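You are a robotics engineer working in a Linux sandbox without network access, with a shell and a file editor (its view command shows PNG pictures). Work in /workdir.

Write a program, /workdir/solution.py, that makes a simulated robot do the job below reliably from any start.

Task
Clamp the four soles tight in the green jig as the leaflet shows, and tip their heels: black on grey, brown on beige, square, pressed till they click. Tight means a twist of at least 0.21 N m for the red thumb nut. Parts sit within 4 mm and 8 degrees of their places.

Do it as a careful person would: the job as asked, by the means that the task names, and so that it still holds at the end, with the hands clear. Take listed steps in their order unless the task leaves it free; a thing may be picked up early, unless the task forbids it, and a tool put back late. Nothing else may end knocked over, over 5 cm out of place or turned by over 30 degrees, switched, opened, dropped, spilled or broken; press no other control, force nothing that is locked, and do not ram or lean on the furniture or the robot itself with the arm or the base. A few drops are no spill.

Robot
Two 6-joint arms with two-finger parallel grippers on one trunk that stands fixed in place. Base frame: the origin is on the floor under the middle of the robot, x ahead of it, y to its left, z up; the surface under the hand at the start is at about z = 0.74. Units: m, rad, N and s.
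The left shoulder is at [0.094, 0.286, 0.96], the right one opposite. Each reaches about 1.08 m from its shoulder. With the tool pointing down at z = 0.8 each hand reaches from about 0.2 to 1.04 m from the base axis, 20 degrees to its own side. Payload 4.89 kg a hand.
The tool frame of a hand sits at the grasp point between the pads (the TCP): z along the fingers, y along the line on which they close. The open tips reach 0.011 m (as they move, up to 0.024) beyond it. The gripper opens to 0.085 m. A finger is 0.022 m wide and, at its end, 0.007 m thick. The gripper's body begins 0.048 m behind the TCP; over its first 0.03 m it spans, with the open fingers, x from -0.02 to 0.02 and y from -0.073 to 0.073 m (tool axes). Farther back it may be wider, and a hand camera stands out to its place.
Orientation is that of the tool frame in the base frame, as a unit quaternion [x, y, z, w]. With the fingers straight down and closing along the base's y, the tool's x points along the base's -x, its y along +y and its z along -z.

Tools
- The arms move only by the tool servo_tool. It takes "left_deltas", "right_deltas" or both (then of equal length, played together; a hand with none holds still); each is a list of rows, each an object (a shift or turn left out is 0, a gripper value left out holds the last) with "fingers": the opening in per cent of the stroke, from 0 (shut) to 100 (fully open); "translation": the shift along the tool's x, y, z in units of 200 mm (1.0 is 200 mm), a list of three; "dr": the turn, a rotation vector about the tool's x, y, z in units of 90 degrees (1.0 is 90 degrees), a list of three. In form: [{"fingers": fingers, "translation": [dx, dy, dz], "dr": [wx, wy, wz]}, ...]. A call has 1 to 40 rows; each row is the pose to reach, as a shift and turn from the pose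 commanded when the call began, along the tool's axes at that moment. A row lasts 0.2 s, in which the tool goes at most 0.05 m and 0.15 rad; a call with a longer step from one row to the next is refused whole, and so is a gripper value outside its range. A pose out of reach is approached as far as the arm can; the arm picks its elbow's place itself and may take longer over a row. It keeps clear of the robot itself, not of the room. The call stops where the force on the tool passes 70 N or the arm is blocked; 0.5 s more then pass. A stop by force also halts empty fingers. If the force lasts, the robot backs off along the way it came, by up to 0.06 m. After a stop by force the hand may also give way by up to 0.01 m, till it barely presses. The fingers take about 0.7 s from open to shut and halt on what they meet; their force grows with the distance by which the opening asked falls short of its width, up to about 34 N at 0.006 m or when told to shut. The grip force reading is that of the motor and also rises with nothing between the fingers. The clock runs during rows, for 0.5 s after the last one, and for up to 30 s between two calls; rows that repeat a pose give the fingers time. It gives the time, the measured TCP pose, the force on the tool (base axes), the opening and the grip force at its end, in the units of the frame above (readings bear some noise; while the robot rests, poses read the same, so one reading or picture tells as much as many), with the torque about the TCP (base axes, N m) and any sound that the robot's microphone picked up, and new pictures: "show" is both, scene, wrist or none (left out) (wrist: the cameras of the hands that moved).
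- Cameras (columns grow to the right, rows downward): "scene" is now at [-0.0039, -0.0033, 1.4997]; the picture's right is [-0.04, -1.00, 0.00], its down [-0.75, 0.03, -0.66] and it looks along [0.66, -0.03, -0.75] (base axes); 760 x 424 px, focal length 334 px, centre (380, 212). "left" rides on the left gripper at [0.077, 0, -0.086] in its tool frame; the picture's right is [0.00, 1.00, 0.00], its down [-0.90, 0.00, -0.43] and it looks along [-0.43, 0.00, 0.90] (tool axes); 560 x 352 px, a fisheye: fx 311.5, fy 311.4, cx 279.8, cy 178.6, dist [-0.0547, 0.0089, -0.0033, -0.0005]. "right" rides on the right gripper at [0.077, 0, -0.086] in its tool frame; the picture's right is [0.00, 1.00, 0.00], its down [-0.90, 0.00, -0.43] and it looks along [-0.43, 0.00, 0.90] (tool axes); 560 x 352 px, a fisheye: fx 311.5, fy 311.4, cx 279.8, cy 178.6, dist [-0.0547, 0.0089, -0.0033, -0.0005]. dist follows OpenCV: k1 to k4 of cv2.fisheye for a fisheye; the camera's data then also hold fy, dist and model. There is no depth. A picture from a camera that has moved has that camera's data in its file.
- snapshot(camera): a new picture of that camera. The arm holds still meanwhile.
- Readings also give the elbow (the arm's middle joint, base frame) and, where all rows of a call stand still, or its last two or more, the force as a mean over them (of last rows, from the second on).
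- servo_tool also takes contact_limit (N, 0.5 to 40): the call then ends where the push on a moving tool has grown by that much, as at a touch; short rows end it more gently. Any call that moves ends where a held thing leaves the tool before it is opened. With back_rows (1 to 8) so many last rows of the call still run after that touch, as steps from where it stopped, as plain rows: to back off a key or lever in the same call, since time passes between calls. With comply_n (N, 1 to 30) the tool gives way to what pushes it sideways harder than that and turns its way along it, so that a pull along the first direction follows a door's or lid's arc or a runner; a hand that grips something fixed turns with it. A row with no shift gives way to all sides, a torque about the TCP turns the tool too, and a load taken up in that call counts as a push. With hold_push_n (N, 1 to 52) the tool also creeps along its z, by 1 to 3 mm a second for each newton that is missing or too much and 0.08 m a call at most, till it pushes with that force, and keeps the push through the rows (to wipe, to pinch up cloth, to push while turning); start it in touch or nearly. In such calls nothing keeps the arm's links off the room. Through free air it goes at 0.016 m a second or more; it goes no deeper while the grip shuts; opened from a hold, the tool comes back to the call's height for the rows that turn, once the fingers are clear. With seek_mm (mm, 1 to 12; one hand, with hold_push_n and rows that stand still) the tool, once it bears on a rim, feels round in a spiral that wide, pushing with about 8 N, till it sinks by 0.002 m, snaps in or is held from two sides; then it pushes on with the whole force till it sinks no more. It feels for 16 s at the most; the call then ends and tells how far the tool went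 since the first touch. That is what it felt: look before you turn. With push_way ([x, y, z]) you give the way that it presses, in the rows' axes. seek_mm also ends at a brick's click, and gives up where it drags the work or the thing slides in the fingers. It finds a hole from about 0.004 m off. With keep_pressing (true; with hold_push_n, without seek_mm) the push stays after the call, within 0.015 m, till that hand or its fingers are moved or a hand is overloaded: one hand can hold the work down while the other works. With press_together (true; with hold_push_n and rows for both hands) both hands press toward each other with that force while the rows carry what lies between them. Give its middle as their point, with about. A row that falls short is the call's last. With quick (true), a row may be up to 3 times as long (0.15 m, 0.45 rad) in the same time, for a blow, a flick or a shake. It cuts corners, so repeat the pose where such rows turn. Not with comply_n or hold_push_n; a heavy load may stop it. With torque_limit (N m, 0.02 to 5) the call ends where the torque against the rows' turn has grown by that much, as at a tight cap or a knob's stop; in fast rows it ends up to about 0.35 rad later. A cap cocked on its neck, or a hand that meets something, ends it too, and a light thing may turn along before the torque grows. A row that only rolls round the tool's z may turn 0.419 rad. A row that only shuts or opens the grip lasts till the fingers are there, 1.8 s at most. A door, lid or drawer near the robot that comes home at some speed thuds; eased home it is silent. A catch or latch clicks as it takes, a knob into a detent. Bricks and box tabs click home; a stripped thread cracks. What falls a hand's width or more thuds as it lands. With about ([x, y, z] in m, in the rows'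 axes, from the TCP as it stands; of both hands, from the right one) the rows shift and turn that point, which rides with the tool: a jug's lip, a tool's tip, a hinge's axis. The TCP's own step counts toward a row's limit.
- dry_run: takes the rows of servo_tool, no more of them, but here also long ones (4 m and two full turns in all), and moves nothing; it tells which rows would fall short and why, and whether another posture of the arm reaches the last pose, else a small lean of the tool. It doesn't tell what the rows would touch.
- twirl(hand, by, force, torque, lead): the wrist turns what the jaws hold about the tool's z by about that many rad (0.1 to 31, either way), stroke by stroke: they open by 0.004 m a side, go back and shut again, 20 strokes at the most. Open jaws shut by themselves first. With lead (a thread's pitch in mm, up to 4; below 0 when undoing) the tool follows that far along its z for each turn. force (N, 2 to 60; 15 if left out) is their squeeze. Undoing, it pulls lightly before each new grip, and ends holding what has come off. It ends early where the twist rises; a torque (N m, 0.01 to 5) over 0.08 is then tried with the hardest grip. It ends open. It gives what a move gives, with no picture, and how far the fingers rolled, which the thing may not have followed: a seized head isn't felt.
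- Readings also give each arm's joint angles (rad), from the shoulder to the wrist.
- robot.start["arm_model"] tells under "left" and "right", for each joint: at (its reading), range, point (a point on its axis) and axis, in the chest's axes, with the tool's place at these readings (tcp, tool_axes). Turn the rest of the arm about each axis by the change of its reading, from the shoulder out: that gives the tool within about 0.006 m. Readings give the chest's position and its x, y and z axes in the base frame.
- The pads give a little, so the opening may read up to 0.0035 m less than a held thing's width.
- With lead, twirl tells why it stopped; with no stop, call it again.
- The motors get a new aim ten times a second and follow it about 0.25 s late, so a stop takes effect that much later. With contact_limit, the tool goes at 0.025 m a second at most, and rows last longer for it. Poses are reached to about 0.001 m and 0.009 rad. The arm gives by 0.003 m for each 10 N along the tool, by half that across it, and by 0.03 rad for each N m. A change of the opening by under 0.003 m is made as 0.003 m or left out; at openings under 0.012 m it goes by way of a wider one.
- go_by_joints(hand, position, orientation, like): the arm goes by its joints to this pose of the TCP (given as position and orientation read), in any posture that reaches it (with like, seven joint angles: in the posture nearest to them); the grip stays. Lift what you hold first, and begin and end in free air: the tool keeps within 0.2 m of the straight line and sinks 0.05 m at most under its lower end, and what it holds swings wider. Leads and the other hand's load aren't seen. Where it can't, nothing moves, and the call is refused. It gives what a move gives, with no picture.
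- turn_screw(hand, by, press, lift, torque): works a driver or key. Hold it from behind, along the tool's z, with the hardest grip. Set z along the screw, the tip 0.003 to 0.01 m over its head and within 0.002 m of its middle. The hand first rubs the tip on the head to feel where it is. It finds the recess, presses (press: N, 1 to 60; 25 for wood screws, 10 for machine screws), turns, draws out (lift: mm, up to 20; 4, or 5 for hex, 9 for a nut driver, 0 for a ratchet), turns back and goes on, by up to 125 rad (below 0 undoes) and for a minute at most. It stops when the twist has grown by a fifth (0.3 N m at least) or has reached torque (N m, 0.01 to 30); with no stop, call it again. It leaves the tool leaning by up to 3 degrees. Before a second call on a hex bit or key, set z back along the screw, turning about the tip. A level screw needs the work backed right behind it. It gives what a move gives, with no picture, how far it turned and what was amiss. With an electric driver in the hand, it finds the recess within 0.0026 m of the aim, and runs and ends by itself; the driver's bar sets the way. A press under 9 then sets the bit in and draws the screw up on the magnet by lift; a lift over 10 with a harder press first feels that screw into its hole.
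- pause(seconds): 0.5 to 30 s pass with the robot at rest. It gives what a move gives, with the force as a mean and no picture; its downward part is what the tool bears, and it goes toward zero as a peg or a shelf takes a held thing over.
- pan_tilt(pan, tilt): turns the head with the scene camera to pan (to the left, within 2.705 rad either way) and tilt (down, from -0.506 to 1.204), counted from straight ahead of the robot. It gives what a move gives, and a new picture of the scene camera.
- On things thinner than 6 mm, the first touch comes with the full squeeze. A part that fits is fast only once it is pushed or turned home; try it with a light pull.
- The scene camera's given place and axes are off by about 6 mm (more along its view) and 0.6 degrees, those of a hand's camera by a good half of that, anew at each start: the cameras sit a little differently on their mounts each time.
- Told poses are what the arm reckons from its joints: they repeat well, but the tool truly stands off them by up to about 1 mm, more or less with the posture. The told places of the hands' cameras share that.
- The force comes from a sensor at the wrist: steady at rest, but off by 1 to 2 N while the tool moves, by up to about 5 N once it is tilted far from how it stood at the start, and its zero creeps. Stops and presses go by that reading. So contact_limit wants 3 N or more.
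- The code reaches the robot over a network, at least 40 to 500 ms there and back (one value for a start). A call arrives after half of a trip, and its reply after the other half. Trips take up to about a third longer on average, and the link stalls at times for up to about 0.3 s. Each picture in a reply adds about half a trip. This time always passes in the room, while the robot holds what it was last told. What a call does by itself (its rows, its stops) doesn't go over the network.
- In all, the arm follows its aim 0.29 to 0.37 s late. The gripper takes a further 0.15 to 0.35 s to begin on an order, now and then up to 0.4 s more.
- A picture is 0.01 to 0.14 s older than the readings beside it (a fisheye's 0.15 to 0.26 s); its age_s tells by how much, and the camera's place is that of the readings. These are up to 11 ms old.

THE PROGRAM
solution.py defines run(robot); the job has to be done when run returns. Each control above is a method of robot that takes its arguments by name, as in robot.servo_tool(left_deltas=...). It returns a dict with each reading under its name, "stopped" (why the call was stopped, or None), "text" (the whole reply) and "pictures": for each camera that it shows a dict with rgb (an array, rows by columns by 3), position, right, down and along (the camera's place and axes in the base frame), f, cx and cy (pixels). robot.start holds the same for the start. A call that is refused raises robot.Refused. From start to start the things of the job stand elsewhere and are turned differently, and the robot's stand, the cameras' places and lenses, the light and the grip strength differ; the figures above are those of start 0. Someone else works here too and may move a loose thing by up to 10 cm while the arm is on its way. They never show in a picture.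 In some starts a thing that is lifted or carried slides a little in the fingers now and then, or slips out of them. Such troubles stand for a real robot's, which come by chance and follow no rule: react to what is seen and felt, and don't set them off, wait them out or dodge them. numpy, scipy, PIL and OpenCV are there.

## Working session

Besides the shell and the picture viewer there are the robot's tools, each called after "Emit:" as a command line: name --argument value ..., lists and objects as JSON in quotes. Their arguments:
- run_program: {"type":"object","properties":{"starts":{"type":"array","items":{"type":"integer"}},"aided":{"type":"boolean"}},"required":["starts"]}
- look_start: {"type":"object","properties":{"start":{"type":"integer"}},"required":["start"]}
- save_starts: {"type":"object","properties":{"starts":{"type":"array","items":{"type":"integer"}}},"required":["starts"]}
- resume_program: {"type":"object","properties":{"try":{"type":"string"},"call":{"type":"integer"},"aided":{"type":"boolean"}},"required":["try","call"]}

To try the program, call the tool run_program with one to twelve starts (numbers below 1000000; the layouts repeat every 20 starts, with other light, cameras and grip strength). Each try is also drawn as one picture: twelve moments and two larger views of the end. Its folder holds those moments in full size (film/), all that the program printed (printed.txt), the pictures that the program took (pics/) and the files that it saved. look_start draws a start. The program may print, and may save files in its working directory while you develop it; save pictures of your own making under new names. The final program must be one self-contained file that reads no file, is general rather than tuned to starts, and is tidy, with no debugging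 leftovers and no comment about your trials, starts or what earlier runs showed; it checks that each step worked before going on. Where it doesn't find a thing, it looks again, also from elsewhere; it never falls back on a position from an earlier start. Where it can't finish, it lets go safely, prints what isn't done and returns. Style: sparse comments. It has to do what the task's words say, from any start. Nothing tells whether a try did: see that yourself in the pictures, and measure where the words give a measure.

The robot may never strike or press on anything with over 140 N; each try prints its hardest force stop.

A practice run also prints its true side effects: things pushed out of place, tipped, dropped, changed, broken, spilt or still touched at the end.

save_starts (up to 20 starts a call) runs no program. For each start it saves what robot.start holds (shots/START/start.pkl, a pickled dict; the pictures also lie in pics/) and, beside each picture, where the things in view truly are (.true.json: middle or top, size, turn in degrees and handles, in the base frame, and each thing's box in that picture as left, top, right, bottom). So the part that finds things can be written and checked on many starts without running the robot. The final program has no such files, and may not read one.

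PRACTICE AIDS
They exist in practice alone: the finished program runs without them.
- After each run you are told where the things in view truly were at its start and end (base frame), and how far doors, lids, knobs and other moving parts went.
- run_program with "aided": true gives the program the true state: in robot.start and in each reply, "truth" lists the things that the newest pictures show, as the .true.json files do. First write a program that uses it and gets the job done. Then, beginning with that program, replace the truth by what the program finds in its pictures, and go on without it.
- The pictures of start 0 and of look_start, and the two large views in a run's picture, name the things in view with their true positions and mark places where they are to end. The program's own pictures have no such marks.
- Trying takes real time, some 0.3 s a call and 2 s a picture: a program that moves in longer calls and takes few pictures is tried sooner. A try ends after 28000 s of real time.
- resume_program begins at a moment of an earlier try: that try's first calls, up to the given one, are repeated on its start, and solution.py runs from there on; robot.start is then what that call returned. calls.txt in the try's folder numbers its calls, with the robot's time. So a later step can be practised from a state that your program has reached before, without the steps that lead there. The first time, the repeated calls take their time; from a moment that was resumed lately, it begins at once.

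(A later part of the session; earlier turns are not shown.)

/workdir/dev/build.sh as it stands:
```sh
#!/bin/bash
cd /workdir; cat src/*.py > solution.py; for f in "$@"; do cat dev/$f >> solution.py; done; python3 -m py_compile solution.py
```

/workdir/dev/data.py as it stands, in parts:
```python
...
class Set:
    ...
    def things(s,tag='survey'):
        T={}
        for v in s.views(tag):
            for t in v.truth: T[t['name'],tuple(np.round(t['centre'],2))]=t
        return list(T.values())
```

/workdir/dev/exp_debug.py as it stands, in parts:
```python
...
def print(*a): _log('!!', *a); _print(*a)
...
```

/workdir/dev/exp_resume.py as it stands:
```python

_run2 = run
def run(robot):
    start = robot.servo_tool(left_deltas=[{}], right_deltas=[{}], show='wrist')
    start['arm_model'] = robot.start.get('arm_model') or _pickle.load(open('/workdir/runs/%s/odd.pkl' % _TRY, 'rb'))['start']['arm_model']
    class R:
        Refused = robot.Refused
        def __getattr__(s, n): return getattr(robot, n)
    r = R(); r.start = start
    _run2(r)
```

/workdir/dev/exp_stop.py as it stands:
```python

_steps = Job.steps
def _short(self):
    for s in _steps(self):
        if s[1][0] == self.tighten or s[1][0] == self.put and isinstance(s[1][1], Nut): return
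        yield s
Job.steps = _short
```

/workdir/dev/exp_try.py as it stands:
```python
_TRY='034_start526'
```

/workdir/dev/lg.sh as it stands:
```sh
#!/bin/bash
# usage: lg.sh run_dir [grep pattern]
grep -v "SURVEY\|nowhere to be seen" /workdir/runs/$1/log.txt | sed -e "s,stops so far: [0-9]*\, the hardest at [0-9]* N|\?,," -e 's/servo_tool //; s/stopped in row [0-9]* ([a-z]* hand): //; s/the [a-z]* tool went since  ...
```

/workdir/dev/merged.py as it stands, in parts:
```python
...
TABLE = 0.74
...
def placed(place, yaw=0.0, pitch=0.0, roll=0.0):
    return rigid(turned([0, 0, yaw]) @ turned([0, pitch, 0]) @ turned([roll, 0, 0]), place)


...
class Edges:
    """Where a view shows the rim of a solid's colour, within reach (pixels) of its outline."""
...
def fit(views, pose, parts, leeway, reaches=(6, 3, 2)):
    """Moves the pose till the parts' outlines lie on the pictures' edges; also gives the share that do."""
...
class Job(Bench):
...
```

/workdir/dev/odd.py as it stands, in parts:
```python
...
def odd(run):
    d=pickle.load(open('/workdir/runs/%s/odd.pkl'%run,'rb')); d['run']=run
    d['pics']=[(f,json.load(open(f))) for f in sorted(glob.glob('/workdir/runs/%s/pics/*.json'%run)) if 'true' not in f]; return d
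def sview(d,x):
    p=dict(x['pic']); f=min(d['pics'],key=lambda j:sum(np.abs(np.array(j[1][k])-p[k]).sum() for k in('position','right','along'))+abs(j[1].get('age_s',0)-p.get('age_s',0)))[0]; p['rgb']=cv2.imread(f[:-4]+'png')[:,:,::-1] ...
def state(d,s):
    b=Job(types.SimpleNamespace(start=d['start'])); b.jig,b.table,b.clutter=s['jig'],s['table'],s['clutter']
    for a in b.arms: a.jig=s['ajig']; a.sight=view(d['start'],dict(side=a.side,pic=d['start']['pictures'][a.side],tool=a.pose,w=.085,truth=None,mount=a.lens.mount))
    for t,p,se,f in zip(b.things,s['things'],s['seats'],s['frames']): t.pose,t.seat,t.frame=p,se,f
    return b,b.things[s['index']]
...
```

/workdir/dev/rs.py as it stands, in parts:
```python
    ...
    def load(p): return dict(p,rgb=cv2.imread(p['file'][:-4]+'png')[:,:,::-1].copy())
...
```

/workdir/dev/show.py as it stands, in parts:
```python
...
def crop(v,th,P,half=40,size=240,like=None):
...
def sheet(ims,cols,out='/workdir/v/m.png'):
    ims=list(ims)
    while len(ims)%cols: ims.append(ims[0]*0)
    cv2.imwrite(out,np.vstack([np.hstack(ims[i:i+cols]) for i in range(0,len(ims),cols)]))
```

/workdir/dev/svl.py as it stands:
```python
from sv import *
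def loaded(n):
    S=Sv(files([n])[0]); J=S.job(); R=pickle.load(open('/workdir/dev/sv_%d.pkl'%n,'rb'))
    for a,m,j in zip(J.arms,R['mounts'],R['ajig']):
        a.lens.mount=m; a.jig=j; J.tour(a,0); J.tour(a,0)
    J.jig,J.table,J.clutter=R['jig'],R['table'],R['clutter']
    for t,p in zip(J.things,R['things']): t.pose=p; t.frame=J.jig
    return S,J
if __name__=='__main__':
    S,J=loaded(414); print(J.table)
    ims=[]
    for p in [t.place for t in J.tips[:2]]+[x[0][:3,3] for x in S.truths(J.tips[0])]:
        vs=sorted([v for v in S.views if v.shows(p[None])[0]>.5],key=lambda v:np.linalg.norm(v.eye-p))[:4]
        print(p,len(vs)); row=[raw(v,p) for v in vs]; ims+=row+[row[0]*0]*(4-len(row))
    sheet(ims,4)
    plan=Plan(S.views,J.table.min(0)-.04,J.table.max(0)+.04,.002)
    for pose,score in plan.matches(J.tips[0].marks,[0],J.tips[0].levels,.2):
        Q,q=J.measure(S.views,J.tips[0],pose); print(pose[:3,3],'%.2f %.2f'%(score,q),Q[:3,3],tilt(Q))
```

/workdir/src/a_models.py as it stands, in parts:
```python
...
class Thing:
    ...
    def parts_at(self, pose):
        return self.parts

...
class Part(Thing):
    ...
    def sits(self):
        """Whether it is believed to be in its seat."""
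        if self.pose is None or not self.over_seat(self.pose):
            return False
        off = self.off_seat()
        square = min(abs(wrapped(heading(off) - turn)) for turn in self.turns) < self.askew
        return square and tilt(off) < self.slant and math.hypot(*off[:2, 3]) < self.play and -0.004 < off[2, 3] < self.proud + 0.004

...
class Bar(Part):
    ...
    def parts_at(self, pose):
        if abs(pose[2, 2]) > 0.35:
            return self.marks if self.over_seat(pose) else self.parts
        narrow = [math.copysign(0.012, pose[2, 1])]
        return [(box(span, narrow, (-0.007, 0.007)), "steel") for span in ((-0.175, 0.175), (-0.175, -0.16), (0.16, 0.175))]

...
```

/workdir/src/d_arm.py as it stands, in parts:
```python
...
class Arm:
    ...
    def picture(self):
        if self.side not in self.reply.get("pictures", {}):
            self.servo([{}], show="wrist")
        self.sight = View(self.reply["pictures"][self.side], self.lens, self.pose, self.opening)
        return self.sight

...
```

Emit:
resume_program --try "034_start526" --call 184 --aided true

```text
start 526: the program ran to its end; ended at 598 s after 18 calls; force stops 0; side effects: none; picture: runs/035_start526/film.png
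truly, at the start (base frame, m): left grey sandal sole middle [0.571, 0.26, 0.763], turned -179.0 degrees; right grey sandal sole middle [0.668, -0.263, 0.763], turned 179.0 degrees; left beige sandal sole middle [0.665, 0.368, 0.763], turned 179.0 degrees; right beige sandal sole middle [0.666, -0.372, 0.763], turned 179.0 degrees; clamp bar middle [0.85, 0.0, 0.747], turned -90.0 degrees; red thumb nut middle [0.651, 0.457, 0.749], turned 31.0 degrees; red thumb nut middle [0.883, 0.402, 0.749], turned 120.0 degrees; black peg tip middle [0.713, -0.073, 0.76], turned 75.0 degrees; black peg tip middle [0.854, -0.2, 0.748], turned 110.0 degrees; brown peg tip middle [0.776, 0.143, 0.76], turned 66.0 degrees; brown peg tip middle [0.634, -0.445, 0.748], turned -79.0 degrees; tip holder middle [0.855, -0.315, 0.753], turned -90.0 degrees; tipping leaflet middle [0.98, 0.007, 0.873], turned -90.0 degrees
truly, at the end (base frame, m): left grey sandal sole middle [0.669, 0.144, 0.775], turned 180.0 degrees; right grey sandal sole middle [0.668, 0.047, 0.775], turned -180.0 degrees; left beige sandal sole middle [0.669, -0.047, 0.775], turned 180.0 degrees; right beige sandal sole middle [0.669, -0.144, 0.775], turned -180.0 degrees; clamp bar middle [0.819, 0.0, 0.752], turned -90.0 degrees; red thumb nut middle [0.651, 0.457, 0.749], turned 31.0 degrees; red thumb nut middle [0.883, 0.402, 0.749], turned 120.0 degrees; black peg tip middle [0.407, 0.0, 0.749], turned 0.0 degrees; black peg tip middle [0.854, -0.2, 0.748], turned 110.0 degrees; brown peg tip middle [0.407, 0.099, 0.749], turned 90.0 degrees; brown peg tip middle [0.634, -0.445, 0.748], turned -79.0 degrees; cavity block middle [0.6, 0.602, 0.766], turned -90.0 degrees; brass thumb nut middle [0.58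, 0.69, 0.749], turned 90.0 degrees; seat core middle [0.6, 0.525, 0.748], turned -90.0 degrees; core pin middle [0.58, 0.765, 0.758], turned -90.0 degrees; water coupling middle [0.695, 0.525, 0.772], turned 90.0 degrees
Trying to find the leaflet: the jig is not to be seen.
Trying to find the leaflet: the jig is not to be seen.
Trying to find the leaflet: the jig is not to be seen.
Trying to find the leaflet: the jig is not to be seen.
Trying to find the leaflet: the jig is not to be seen.
Not done: find the leaflet; find the left grey sole; find the right grey sole; find the left beige sole; find the right beige sole; find the clamp bar; find the red nut; find the black tip; find the brown tip; put the left grey sole in its place; put the right grey sole in its place; put the left beige sole in its place; put the right beige sole in its place; put the clamp bar in its place.
```

```bash
cd /workdir/dev; cat >> exp_resume.py <<'EOF'
_init = Job.__init__
def _restored(self, robot):
    _init(self, robot)
    d = _pickle.load(open('/workdir/runs/%s/odd.pkl' % _TRY, 'rb'))
    all_ = sorted(d['shots'] + d['seeks'], key=lambda s: (s.get('views') or s['far'])[-1]['call'])
    s = [s for s in all_ if (s.get('views') or s['far'])[-1]['call'] <= _CALL][-1]
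    self.jig, self.table, self.clutter, self.rounds = s['jig'], s['table'], s['clutter'], 1
    for t, p, se, f in zip(self.things, s['things'], s['seats'], s['frames']):
        t.pose, t.frame = p, f
        if se is not None: t.seat = se
    th = self.things[s['index']]
    if th.pose is None: th.pose, th.frame = placed(np.r_[s['at'], TABLE + .01], math.pi / 2), self.jig
    for t in self.parts: t.seen = t is not th and t.sits()
    for a in self.arms:
        a.jig = self.jig
        for x in all_:
            v = (x.get('views') or x['far'])[-1]
            if v['side'] == a.side: a.lens.mount = v['mount']
        a.picture()
Job.__init__ = _restored
EOF
cat > res.sh <<'EOF'
#!/bin/bash
t=$1; c=$2; shift; shift; cd /workdir; echo "_TRY='$t'; _CALL=$c" > dev/exp_try.py; dev/build.sh exp_debug.py "$@" exp_try.py exp_resume.py
EOF
./res.sh 034_start526 184 exp_stop.py
```

```text
(no output)
```

Emit:
resume_program --try "034_start526" --call 184 --aided true

```text
start 526: the program ran to its end; ended at 907 s after 98 calls; force stops 0; side effects: none; picture: runs/036_start526/film.png
truly, at the start (base frame, m): left grey sandal sole middle [0.571, 0.26, 0.763], turned -179.0 degrees; right grey sandal sole middle [0.668, -0.263, 0.763], turned 179.0 degrees; left beige sandal sole middle [0.665, 0.368, 0.763], turned 179.0 degrees; right beige sandal sole middle [0.666, -0.372, 0.763], turned 179.0 degrees; clamp bar middle [0.85, 0.0, 0.747], turned -90.0 degrees; red thumb nut middle [0.651, 0.457, 0.749], turned 31.0 degrees; red thumb nut middle [0.883, 0.402, 0.749], turned 120.0 degrees; black peg tip middle [0.713, -0.073, 0.76], turned 75.0 degrees; black peg tip middle [0.854, -0.2, 0.748], turned 110.0 degrees; brown peg tip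 middle [0.776, 0.143, 0.76], turned 66.0 degrees; brown peg tip middle [0.634, -0.445, 0.748], turned -79.0 degrees; tip holder middle [0.855, -0.315, 0.753], turned -90.0 degrees; tipping leaflet middle [0.98, 0.007, 0.873], turned -90.0 degrees
truly, at the end (base frame, m): left grey sandal sole middle [0.669, 0.143, 0.775], turned -180.0 degrees; right grey sandal sole middle [0.668, 0.047, 0.775], turned -180.0 degrees; left beige sandal sole middle [0.669, -0.047, 0.775], turned 180.0 degrees; right beige sandal sole middle [0.669, -0.144, 0.775], turned -180.0 degrees; clamp bar middle [0.707, 0.0, 0.773], turned -90.0 degrees; red thumb nut middle [0.651, 0.457, 0.749], turned 31.0 degrees; red thumb nut middle [0.883, 0.402, 0.749], turned 120.0 degrees; black peg tip middle [0.407, 0.0, 0.749], turned 0.0 degrees; black peg tip middle [0.854, -0.2, 0.748], turned 110.0 degrees; brown peg tip middle [0.407, 0.099, 0.749], turned 90.0 degrees; brown peg tip middle [0.634, -0.445, 0.748], turned -79.0 degrees; cavity block middle [0.6, 0.602, 0.766], turned -90.0 degrees; brass thumb nut middle [0.58, 0.69, 0.749], turned 90.0 degrees; seat core middle [0.6, 0.525, 0.748], turned -90.0 degrees; core pin middle [0.58, 0.765, 0.758], turned -90.0 degrees; water coupling middle [0.695, 0.525, 0.772], turned 90.0 degrees
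Trying to put the clamp bar in its place: the clamp bar slipped out.
The soles are clamped and the heels are tipped.
```

```bash
cd /workdir; dev/lg.sh 036_start526 . 200 | head -40
```

```text
[0 0s] PUT_ASIDE left grey sole [0.6693 0.1436 0.7517] cpu 0
[3 581s] saw left grey sole q0.99 [0.6686 0.1431 0.7518] yaw -0 tilt 0.3 moved 0.9 seat [0.3 0.5 -0.2] -0.2 TRUE err [-0.4 0.3 -0.2] yaw -0.2 tilt 0
[3 581s] take right [0.6976 0.1446 0.7785] [-0. 0. 0.] 0.06 -> [0.4085 -0.2791 0.7666] [-1.57 -0. 0.] 0.06 False
[9 594s] held w 0.0373 off [-0.6 0.3 1.9]
[14 616s] hover off [-0.4 0.1 12.] w 0.0373 
[15 619s] {'cl': 5} right [0.4083 -0.2782 0.7678] F [-0.2, 0.6, 1.0] w 0.0373 touch
[17 622s] PUT_ASIDE clamp bar [0.7909 -0. 0.75] cpu 3
[20 637s] saw clamp bar q0.18 [0.7802 -0.0206 0.7567] yaw 88 tilt 50.8 moved 24.1 TRUE err [-38.8 -20.6 4.7] yaw -2.3 tilt 90
[20 637s] SEEK clamp bar [0.7909 -0. 0.75]
[23 653s] found [0.8184 -0.0003 0.7521] tilt 90
[25 674s] saw clamp bar q0.77 [0.819 -0.0002 0.7512] yaw 90 tilt 89.8 moved 1.2 TRUE err [-0. -0.2 -0.8] yaw -0.0 tilt 90
[25 674s] take left [0.819 -0.005 0.7807] [1.57 -0.3 0.] 0.019 ROUGH -> [0.4368 0.1452 0.7753] [1.36 -0.22 -0.77] 0.019 False
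[31 695s] shut on 0.014 [0.8188 -0.0045 0.7808]
[31 695s] held w 0.014 off [-0.2 0.5 0.1]
[35 708s] hover off [0.2 -0.3 11.9] w 0.014 
[36 710s] {'cl': 5} left [0.4368 0.1449 0.7745] F [1.8, -1.0, -3.9] w 0.014 touch
[38 714s] PUT left grey sole [0.4067 -0.2496 0.7394] cpu 23
[40 718s] {} left [0.416 0.1959 0.8235] F [1.3, -2.1, 0.3] w 0.0851 left hand out of reach, approached as far as the arm can: row 3 (row 3: the arm would meet the robot's body; short by 0.032 m and 0.
[42 727s] saw left grey sole q0.83 [0.4065 -0.2498 0.7395] yaw -90 tilt 0.2 moved 0.3 TRUE err [-0.3 0.2 -0.5] yaw 0.1 tilt 0
[42 727s] take right [0.4081 -0.2788 0.7662] [-1.57 0. 0.] 0.078 -> [0.6974 0.1442 0.7786] [-0. -0. 0.] 0.06 True
[48 739s] held w 0.0389 off [0.3 1. 1.8]
[54 760s] hover off [0.6 -0.1 24.7] w 0.0363 
[55 763s] {'cl': 5} right [0.6972 0.1437 0.789] F [0.6, 0.9, -0.2] w 0.0363 touch
[56 776s] {'push': 10, 'seek_mm': 3} right [0.6971 0.1359 0.7811] F [11.4, -2.6, 7.4] w 0.0361 went: [-0.0004, -0.0081, -0.0002]
[57 777s] {'cl': 5} right [0.6971 0.1359 0.7811] F [0.4, 0.8, 1.8] w 0.0361 touch
[62 787s] saw left grey sole q0.99 [0.6688 0.1422 0.7518] yaw 0 tilt 0.2 moved 7.3 seat [0.5 -0.4 -0.2] 0.2 TRUE err [-0.2 0.4 -0.2] yaw 0.2 tilt 0
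[62 787s] PUT clamp bar [0.4571 0.1492 0.7529] cpu 26
[65 809s] saw clamp bar q0.97 [0.4472 0.149 0.7465] yaw 90 tilt 2.3 moved 11.8 TRUE err [0.2 0. -0.5] yaw 0.0 tilt 0
[65 809s] take left [0.4481 0.149 0.7686] [-1.57 -0. -0.04] 0.036 -> [0.7069 0.0002 0.7951] [-1.57 0. 0.] 0.036 True
[69 818s] held w 0.0239 off [0. -0.1 0.6]
[70 820s] {} left [0.4478 0.149 0.7861] F [1.0, -0.2, -0.6] w 0.0 the held thing left the tool
[71 821s] SEEK clamp bar [0.4468 0.1491 0.7634]
[75 836s] found [0.4466 0.1495 0.7465] tilt 0
[75 836s] !! Trying to put the clamp bar in its place: the clamp bar slipped out.
[75 836s] PUT left grey sole [0.6688 0.1422 0.7518] cpu 35
[77 844s] saw left grey sole q0.96 [0.6693 0.1425 0.752] yaw 0 tilt 0.5 moved 0.6 seat [1. -0.1 -0.] 0.2 TRUE err [0.3 0.7 -0.] yaw 0.2 tilt 0
[77 844s] PUT right grey sole [0.6679 0.0481 0.7519] cpu 36
[79 851s] saw right grey sole q0.95 [0.6681 0.048 0.7522] yaw 0 tilt 0.4 moved 0.4 seat [-0.1 0.4 0.2] 0.2 TRUE err [0.1 -0.2 0.2] yaw 0.2 tilt 0
[79 851s] PUT left beige sole [0.6693 -0.048 0.752] cpu 36
[81 857s] saw left beige sole q0.92 [0.6691 -0.0479 0.7522] yaw -0 tilt 0.5 moved 0.3 seat [0.8 -0.5 0.2] 0.0 TRUE err [0.1 0.3 0.2] yaw -0.0 tilt 0
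```

```bash
cd /workdir/dev; sed -i "s/    if th.pose is None: th.pose, th.frame = placed(np.r_\[s\['at'\], TABLE + .01\], math.pi \/ 2), self.jig/    if th.pose is None: th.pose, th.frame = placed(np.r_[s['at'], TABLE + .04], math.pi \/ 2), self.jig/" exp_resume.py; ./res.sh 034_start525 214 exp_stop.py
```

```text
(no output)
```

Emit:
resume_program --try "034_start525" --call 214 --aided true

```text
start 525: the program ran to its end; ended at 1608 s after 169 calls; force stops 0; side effects: none; picture: runs/037_start525/film.png
truly, at the start (base frame, m): left grey sandal sole middle [0.618, 0.363, 0.763], turned -178.0 degrees; right grey sandal sole middle [0.595, -0.167, 0.763], turned 175.0 degrees; left beige sandal sole middle [0.548, 0.494, 0.763], turned -179.0 degrees; right beige sandal sole middle [0.606, -0.32, 0.763], turned 20.0 degrees; clamp bar middle [0.806, 0.137, 0.747], turned -91.0 degrees; red thumb nut middle [0.947, 0.369, 0.749], turned -80.0 degrees; red thumb nut middle [0.79, 0.406, 0.749], turned 94.0 degrees; black peg tip middle [0.605, -0.004, 0.76], turned -104.0 degrees; black peg tip middle [0.833, -0.154, 0.748], turned -100.0 degrees; brown peg tip middle [0.704, 0.012, 0.76], turned -128.0 degrees; brown peg tip middle [0.772, 0.008, 0.748], turned 123.0 degrees; water coupling middle [0.645, 0.625, 0.772], turned 90.0 degrees; seat core middle [0.55, 0.625, 0.748], turned -90.0 degrees; copper sprue bush middle [0.7, 0.625, 0.762], turned -90.0 degrees; drilled holder middle [0.705, 0.625, 0.753], turned -90.0 degrees; guide pillar middle [0.765, 0.625, 0.792], turned -90.0 degrees
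truly, at the end (base frame, m): 
Trying to put the clamp bar in its place: a place is out of reach.
Trying to put the clamp bar in its place: the clamp bar is gone.
Trying to put the clamp bar in its place: the clamp bar is gone.
The soles are clamped and the heels are tipped.
```

```bash
cd /workdir; dev/lg.sh 037_start525 . 200 | head -30; dev/res.sh 034_start532 241 exp_stop.py
```

```text
[0 0s] PUT clamp bar [0.6568 0.0991 0.78] cpu 0
[3 728s] saw clamp bar q0.24 [0.6539 0.0991 0.7822] yaw 90 tilt 1.3 moved 3.7 seat [-1. 3.1 9.2] -0.5 TRUE err [12.9 -3.9 1.2] yaw -0.5 tilt 133
[3 728s] SEEK clamp bar [0.6568 0.0991 0.78]
[6 744s] found [0.6408 0.1032 0.7806] tilt 45
[8 756s] saw clamp bar q0.92 [0.6407 0.1032 0.7805] yaw 90 tilt 45.4 moved 0.1 seat [3.1 16.3 7.5] -0.0 TRUE err [-0.3 0.2 -0.5] yaw 0.0 tilt 133
[8 756s] take left [0.6407 0.1028 0.807] [-1.57 -0.3 0.] 0.032 ROUGH -> [0.3889 0.0504 0.7734] [1.36 -0.22 -0.77] 0.032 False
[13 772s] shut on 0.0144 [0.6404 0.1028 0.8095]
[13 772s] held w 0.0144 off [-0.3 -0. 2.5]
[13 772s] !! Trying to put the clamp bar in its place: a place is out of reach.
[17 777s] hover off [-0.2 0.2 26.1] w 0.0144 
[18 781s] {'cl': 5} left [0.6402 0.103 0.8097] F [0.6, 0.6, -1.6] w 0.0144 touch
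[20 784s] PUT clamp bar [0.6402 0.1034 0.7807] cpu 11
[22 798s] saw clamp bar q0.49 [0.6468 0.1075 0.7769] yaw 90 tilt 90.0 moved 8.6 seat [7.4 10.2 3.9] 0.3 TRUE err [2.8 -0.5 -1.1] yaw 0.3 tilt 103
[24 807s] saw clamp bar q0.42 [0.6467 0.1063 0.7794] yaw 90 tilt 90.0 moved 7.2 seat [6.3 10.3 6.4] 0.3 TRUE err [2.7 -1.7 1.4] yaw 0.3 tilt 103
[24 807s] SEEK clamp bar [0.6402 0.1034 0.7807]
[27 826s] found [0.6555 0.0964 0.7739] tilt 66
[29 845s] saw clamp bar q0.44 [0.6559 0.0964 0.7824] yaw 90 tilt 66.0 moved 8.5 seat [-3.7 1. 9.4] 0.3 TRUE err [11.9 -11.6 4.4] yaw 0.4 tilt 103
[29 845s] SEEK clamp bar [0.6555 0.0964 0.7739]
[32 862s] found [0.6468 0.1078 0.777] tilt 90
[34 882s] saw clamp bar q0.23 [0.6533 0.1058 0.7896] yaw 90 tilt 24.7 moved 14.3 seat [5.7 3.6 16.6] 0.3 TRUE err [9.3 -2.2 11.6] yaw 0.4 tilt 103
[34 882s] SEEK clamp bar [0.6468 0.1078 0.777]
[37 902s] !! Trying to put the clamp bar in its place: the clamp bar is gone.
[76 1110s] PUT clamp bar [0.6464 0.1086 0.7775] cpu 121
[79 1157s] saw clamp bar q0.24 [0.6445 0.1081 0.7776] yaw 90 tilt 39.6 moved 1.9 seat [8. 12.4 4.6] 0.3 TRUE err [0.5 0.1 -0.4] yaw 0.4 tilt 103
[79 1157s] SEEK clamp bar [0.6464 0.1086 0.7775]
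[82 1177s] found [0.6517 0.0993 0.774] tilt 51
[84 1194s] saw clamp bar q0.60 [0.6465 0.1099 0.778] yaw 90 tilt 90.0 moved 12.5 seat [9.8 10.5 5.] 0.2 TRUE err [2.5 1.9 -0.] yaw 0.3 tilt 103
[84 1194s] SEEK clamp bar [0.6517 0.0993 0.774]
[87 1210s] found [0.6465 0.1084 0.7771] tilt 90
[89 1226s] saw clamp bar q0.24 [0.6447 0.1081 0.7805] yaw 90 tilt 33.6 moved 3.8 seat [8. 12.2 7.5] 0.2 TRUE err [0.7 0.1 2.5] yaw 0.3 tilt 103
```

Emit:
resume_program --try "034_start532" --call 241 --aided true

```text
start 532: the program ran to its end; ended at 978 s after 57 calls; force stops 4, the hardest at 70 N; side effects: none; picture: runs/038_start532/film.png
truly, at the start (base frame, m): left grey sandal sole middle [0.718, 0.413, 0.763], turned -178.0 degrees; right grey sandal sole middle [0.718, -0.113, 0.763], turned 179.0 degrees; left beige sandal sole middle [0.718, 0.519, 0.763], turned 179.0 degrees; right beige sandal sole middle [0.638, -0.249, 0.763], turned 177.0 degrees; clamp bar middle [0.9, 0.15, 0.747], turned -90.0 degrees; red thumb nut middle [0.964, 0.457, 0.749], turned -153.0 degrees; red thumb nut middle [0.726, 0.599, 0.749], turned 90.0 degrees; black peg tip middle [0.809, 0.071, 0.76], turned -97.0 degrees; black peg tip middle [0.739, 0.161, 0.76], turned -86.0 degrees; brown peg tip middle [0.954, -0.099, 0.748], turned -128.0 degrees; brown peg tip middle [0.669, -0.002, 0.76], turned 158.0 degrees; seat core middle [0.65, 0.675, 0.748], turned -90.0 degrees; cavity block middle [0.65, 0.752, 0.766], turned -90.0 degrees
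truly, at the end (base frame, m): left grey sandal sole middle [0.718, 0.294, 0.775], turned -180.0 degrees; right grey sandal sole middle [0.719, 0.196, 0.775], turned -180.0 degrees; left beige sandal sole middle [0.718, 0.104, 0.775], turned -180.0 degrees; right beige sandal sole middle [0.719, 0.007, 0.775], turned 180.0 degrees; clamp bar middle [0.758, 0.151, 0.773], turned -90.0 degrees; red thumb nut middle [0.964, 0.457, 0.749], turned -153.0 degrees; red thumb nut middle [0.726, 0.599, 0.749], turned 90.0 degrees; black peg tip middle [0.457, 0.001, 0.749], turned -90.0 degrees; black peg tip middle [0.457, 0.1, 0.749], turned -91.0 degrees; brown peg tip middle [0.954, -0.099, 0.748], turned -128.0 degrees; brown peg tip middle [0.498, -0.08, 0.746], turned 177.0 degrees; seat core middle [0.65, 0.675, 0.748], turned -90.0 degrees; cavity block middle [0.65, 0.752, 0.766], turned -90.0 degrees; water coupling middle [0.745, 0.675, 0.772], turned 90.0 degrees; cavity block middle [0.75, 0.752, 0.766], turned 90.0 degrees
The soles are clamped and the heels are tipped.
```

```bash
cd /workdir; dev/lg.sh 038_start532 . 200 | head -30
```

```text
[0 0s] PUT right beige sole [0.7263 0.0111 0.7596] cpu 0
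[1 792s] {} right [0.4198 -0.6 0.9961] F [0.6, 0.3, -0.2] w 0.0851 
[2 797s] {} left [0.744 0.0127 0.9304] F [0.1, -0.4, -0.2] w 0.0851 
[3 801s] {} left [0.7439 0.013 0.9303] F [0.0, -0.3, 0.1] w 0.0851 
[3 801s] saw right beige sole q0.98 [0.7268 0.0043 0.7605] yaw 3 tilt 13.2 moved 6.8 seat [8. -3.1 8.5] 3.3 TRUE err [0.9 -5.9 -0.5] yaw 0.3 tilt 14
[3 801s] DRAG right beige sole right [0.7496 -0.0083 0.805] [0. 0. 0.] [0.0067 -0.0251 0.]
[4 810s] {} left [0.4201 0.5997 0.9997] F [0.7, -0.8, -0.2] w 0.0851 
[5 816s] {} right [0.7494 -0.0088 0.8146] F [0.4, -0.1, 0.2] w 0.0 
[6 817s] {} right [0.7494 -0.0088 0.8147] F [0.5, 0.0, 0.4] w 0.0 
[7 818s] {} right [0.7501 -0.0091 0.8166] F [0.4, 0.0, -0.1] w 0.0 
[8 820s] {} right [0.7493 -0.0079 0.8176] F [0.5, -0.1, 0.0] w 0.0 
[9 821s] {} right [0.7497 -0.0079 0.8164] F [0.4, 0.2, -0.1] w 0.0 
[10 823s] {'cl': 3} right [0.7495 -0.0079 0.8056] F [0.5, -0.1, 0.2] w 0.0 touch
[11 825s] {} right [0.7494 -0.0077 0.804] F [0.7, 0.3, 0.5] w 0.0 
[12 827s] {'cl': 20} right [0.7564 -0.033 0.8033] F [0.3, 0.6, 0.0] w 0.0 
[13 829s] {} right [0.756 -0.0332 0.8333] F [0.4, 0.1, -0.2] w 0.0 
[13 829s] PUT right beige sole [0.7336 -0.0208 0.7605] cpu 5
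[14 833s] {} right [0.75 -0.0138 0.9315] F [0.6, 0.1, -0.2] w 0.0848 
[15 837s] {} right [0.7501 -0.0138 0.9316] F [0.4, 0.2, -0.4] w 0.0848 
[15 837s] saw right beige sole q0.50 [0.7277 -0.0124 0.7614] yaw 12 tilt 1.1 moved 10.3 seat [8.9 -19.8 9.4] 12.2 TRUE err [1.7 -18.6 3.4] yaw 10.2 tilt 3
[16 840s] {} right [0.7501 -0.0138 0.9317] F [0.6, -0.2, -0.4] w 0.0848 
[17 844s] {} right [0.7502 -0.0138 0.931] F [0.4, 0.0, 0.2] w 0.0848 
[17 844s] saw right beige sole q0.57 [0.728 -0.0063 0.7584] yaw 9 tilt 2.6 moved 15.7 seat [9.1 -13.7 6.4] 8.9 TRUE err [2. -12.5 0.4] yaw 7.0 tilt 3
[17 844s] SEEK right beige sole [0.7336 -0.0208 0.7605]
[18 848s] {} right [0.6713 -0.0012 0.9103] F [0.8, 0.2, -0.1] w 0.0848 
[19 853s] {} right [0.7114 -0.0011 0.9104] F [0.4, -0.3, -0.2] w 0.0848 
[20 859s] {} right [0.7114 -0.0011 0.9101] F [0.5, 0.0, -0.3] w 0.0848 
[20 859s] found [0.7269 0.0067 0.758] tilt 3
[21 864s] {} right [0.7428 0.0067 0.9299] F [0.2, 0.2, -0.4] w 0.0848 
[22 868s] {} right [0.7429 0.0068 0.9301] F [1.0, 0.1, 0.1] w 0.0848 
```

```bash
cd /workdir; dev/lg.sh 038_start532 . 230 | grep -v "{} [a-z]* \[.*w [0-9.]* $" | sed -n 8,50p; dev/lg.sh 037_start525 . 200 | tail -n +31 | head -40
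```

```text
[17 844s] saw right beige sole q0.57 [0.728 -0.0063 0.7584] yaw 9 tilt 2.6 moved 15.7 seat [9.1 -13.7 6.4] 8.9 TRUE err [2. -12.5 0.4] yaw 7.0 tilt 3
[17 844s] SEEK right beige sole [0.7336 -0.0208 0.7605]
[20 859s] found [0.7269 0.0067 0.758] tilt 3
[22 868s] saw right beige sole q0.96 [0.727 0.0065 0.7574] yaw 2 tilt 3.4 moved 0.6 seat [8.2 -0.9 5.4] 1.6 TRUE err [1. 0.3 -0.6] yaw -0.4 tilt 3
[22 868s] take right [0.7548 0.0057 0.7871] [0.03 0.15 0.] 0.06 -> [0.7484 0.0058 0.78] [0. 0.09 0.] 0.06 True
[24 878s] {'cl': 5} right [0.7549 0.0054 0.7876] F [0.7, 0.0, 0.1] w 0.0599 
[25 880s] held w 0.036 off [0.1 -0.1 2.]
[30 888s] hover off [0.3 0.4 24.4] w 0.0353 
[31 892s] {'cl': 5} right [0.7483 0.0061 0.7856] F [-0.1, 0.2, -0.9] w 0.0353 touch
[32 909s] {'push': 10, 'seek_mm': 3} right [0.7489 0.0123 0.7813] F [-0.8, -0.1, 8.0] w 0.0353 went: [0.0002, 0.0062, -0.0005]|
[33 911s] {'cl': 5} right [0.7488 0.0126 0.7813] F [1.1, -0.2, 0.5] w 0.0353 touch
[38 922s] saw right beige sole q0.98 [0.7195 0.0083 0.7518] yaw 0 tilt 0.3 moved 5.7 seat [0.7 0.9 -0.2] -0.0 TRUE err [0.5 0.1 -0.2] yaw 0.0 tilt 0
[38 922s] PUT clamp bar [0.9001 0.1499 0.7472] cpu 12
[41 938s] saw clamp bar q0.97 [0.9007 0.1498 0.7469] yaw 90 tilt 0.3 moved 0.7 TRUE err [0.7 -0.2 -0.1] yaw -0.0 tilt 0
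[41 938s] take left [0.9007 0.1498 0.766] [-1.57 0. 0.] 0.036 -> [0.7575 0.15 0.7921] [-1.57 0. 0.] 0.036 True
[44 946s] {'cl': 5} left [0.9008 0.15 0.7661] F [0.0, -0.5, 0.2] w 0.036 
[45 948s] held w 0.0239 off [0. 0.3 0.2]
[50 957s] hover off [0.1 0.3 35.8] w 0.0239 
[51 962s] {'cl': 5} left [0.7583 0.1505 0.7922] F [0.6, 0.2, -2.2] w 0.0239 touch
[55 972s] saw clamp bar q0.98 [0.7586 0.1502 0.7719] yaw 90 tilt 0.3 moved 1.0 seat [0.2 -1.1 -1.1] 0.0 TRUE err [0.6 -0.8 -1.1] yaw 0.1 tilt 0
[56 978s] !! The soles are clamped and the heels are tipped.
[56 978s] END cpu 16
[89 1226s] SEEK clamp bar [0.6465 0.1084 0.7771]
[92 1240s] !! Trying to put the clamp bar in its place: the clamp bar is gone.
[131 1447s] PUT clamp bar [0.6465 0.1087 0.7776] cpu 235
[134 1493s] saw clamp bar q0.73 [0.6468 0.1085 0.7771] yaw 90 tilt 90.4 moved 0.5 seat [8.4 10.2 4.1] 0.3 TRUE err [2.8 0.5 -0.9] yaw 0.4 tilt 103
[134 1493s] take left [0.6468 0.1075 0.8013] [-1.56 -0.3 0.] 0.019 ROUGH -> [0.3905 0.051 0.7734] [1.36 -0.22 -0.77] 0.019 False
[139 1508s] shut on 0.014 [0.6472 0.1081 0.8015]
[139 1508s] held w 0.014 off [0.4 0.6 0.2]
[145 1528s] hover off [-0.4 0.1 12.] w 0.014 
[146 1532s] {'cl': 5} left [0.3901 0.0509 0.7703] F [1.5, -1.7, -4.0] w 0.014 touch
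[148 1535s] PUT clamp bar [0.4067 0.0505 0.7525] cpu 240
[151 1554s] saw clamp bar q0.98 [0.3958 0.0483 0.7473] yaw -90 tilt 5.3 moved 12.3 
[151 1554s] take left [0.3963 0.0483 0.7665] [1.57 -0. 0.03] 0.036 -> [0.657 0.1001 0.7921] [1.57 -0. 0.] 0.036 True
[155 1571s] held w 0.0242 off [0.2 0.4 0.2]
[160 1581s] hover off [0.4 -0.1 36.4] w 0.0242 
[161 1584s] {'cl': 5} left [0.6566 0.1011 0.8134] F [0.0, 1.0, -3.6] w 0.0242 touch
[162 1591s] {'push': 10, 'seek_mm': 3} left [0.6584 0.1005 0.792] F [0.3, -0.7, -3.3] w 0.0242 went: [0.0009, 0.0001, -0.0092]|sank
[163 1592s] {'cl': 5} left [0.6583 0.1005 0.792] F [-0.9, 0.5, -2.4] w 0.0242 touch
[167 1603s] saw clamp bar q0.97 [0.6584 0.1006 0.7717] yaw -90 tilt 0.1 moved 0.9 seat [0.5 -1.5 -1.3] -0.3 
[168 1608s] !! The soles are clamped and the heels are tipped.
[168 1608s] END cpu 252
```

```bash
cd /workdir/dev; cat > t.py <<'EOF'
from odd import *
ims=[]
d=odd('037_start525')
for call in (22,24,29,84):
    s=min(d['shots'],key=lambda s:abs(s['views'][-1]['call']-call)); b,th=state(d,s)
    for x in s['views']:
        v=sview(d,x); ims.append(v.rgb[:,:,::-1].astype(np.uint8))
sheet(ims[:6],2)
EOF
python3 t.py
```

```text
(no output)
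```

View /workdir/v/m.png

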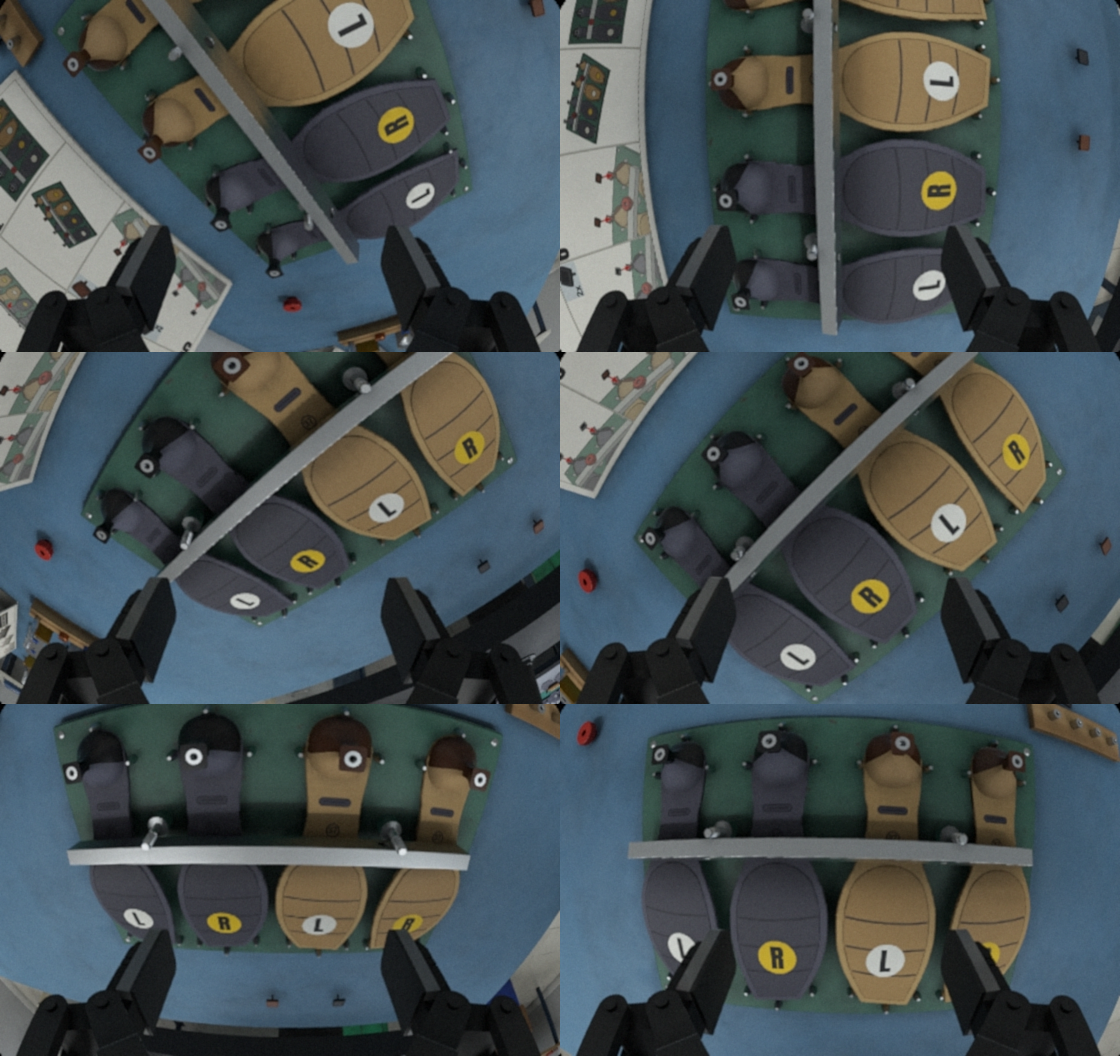

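```bash
cd /workdir/dev; cat > t.py <<'EOF'
from odd import *
np.set_printoptions(precision=4,suppress=True)
ims=[]
d=odd('037_start525')
for call in (34,84,89):
    s=min(d['shots'],key=lambda s:abs(s['views'][-1]['call']-call)); b,th=state(d,s)
    vs=[sview(d,x) for x in s['views']]
    P=placed([.6465,.1083,.7775],np.radians(90.3),0,np.pi/2)
    Q,q=fit(vs,P,th.parts_at(P),th.leeway)
    print(call,Q[:3,3],q,[[(len(e.points),e.tried) for e in [Edges(v,Q,so,c,2) for v in vs]] for so,c in th.parts_at(P)])
    ims+=[crop(v,th,P,280,500) for v in vs]
sheet(ims,3)
EOF
python3 t.py
```

```text
34 [0.6466 0.1083 0.7772] 0.6143748299550119 [[(147, np.int64(150)), (145, np.int64(150))], [(13, np.int64(19)), (16, np.int64(22))], [(16, np.int64(23)), (16, np.int64(22))]]
84 [0.6464 0.1099 0.7779] 0.6037312876205825 [[(109, np.int64(114)), (116, np.int64(120))], [(12, np.int64(19)), (0, np.int64(0))], [(0, np.int64(0)), (3, np.int64(7))]]
89 [0.6464 0.1085 0.7777] 0.6215182822797697 [[(147, np.int64(150)), (148, np.int64(150))], [(12, np.int64(18)), (17, np.int64(22))], [(17, np.int64(25)), (15, np.int64(21))]]
```

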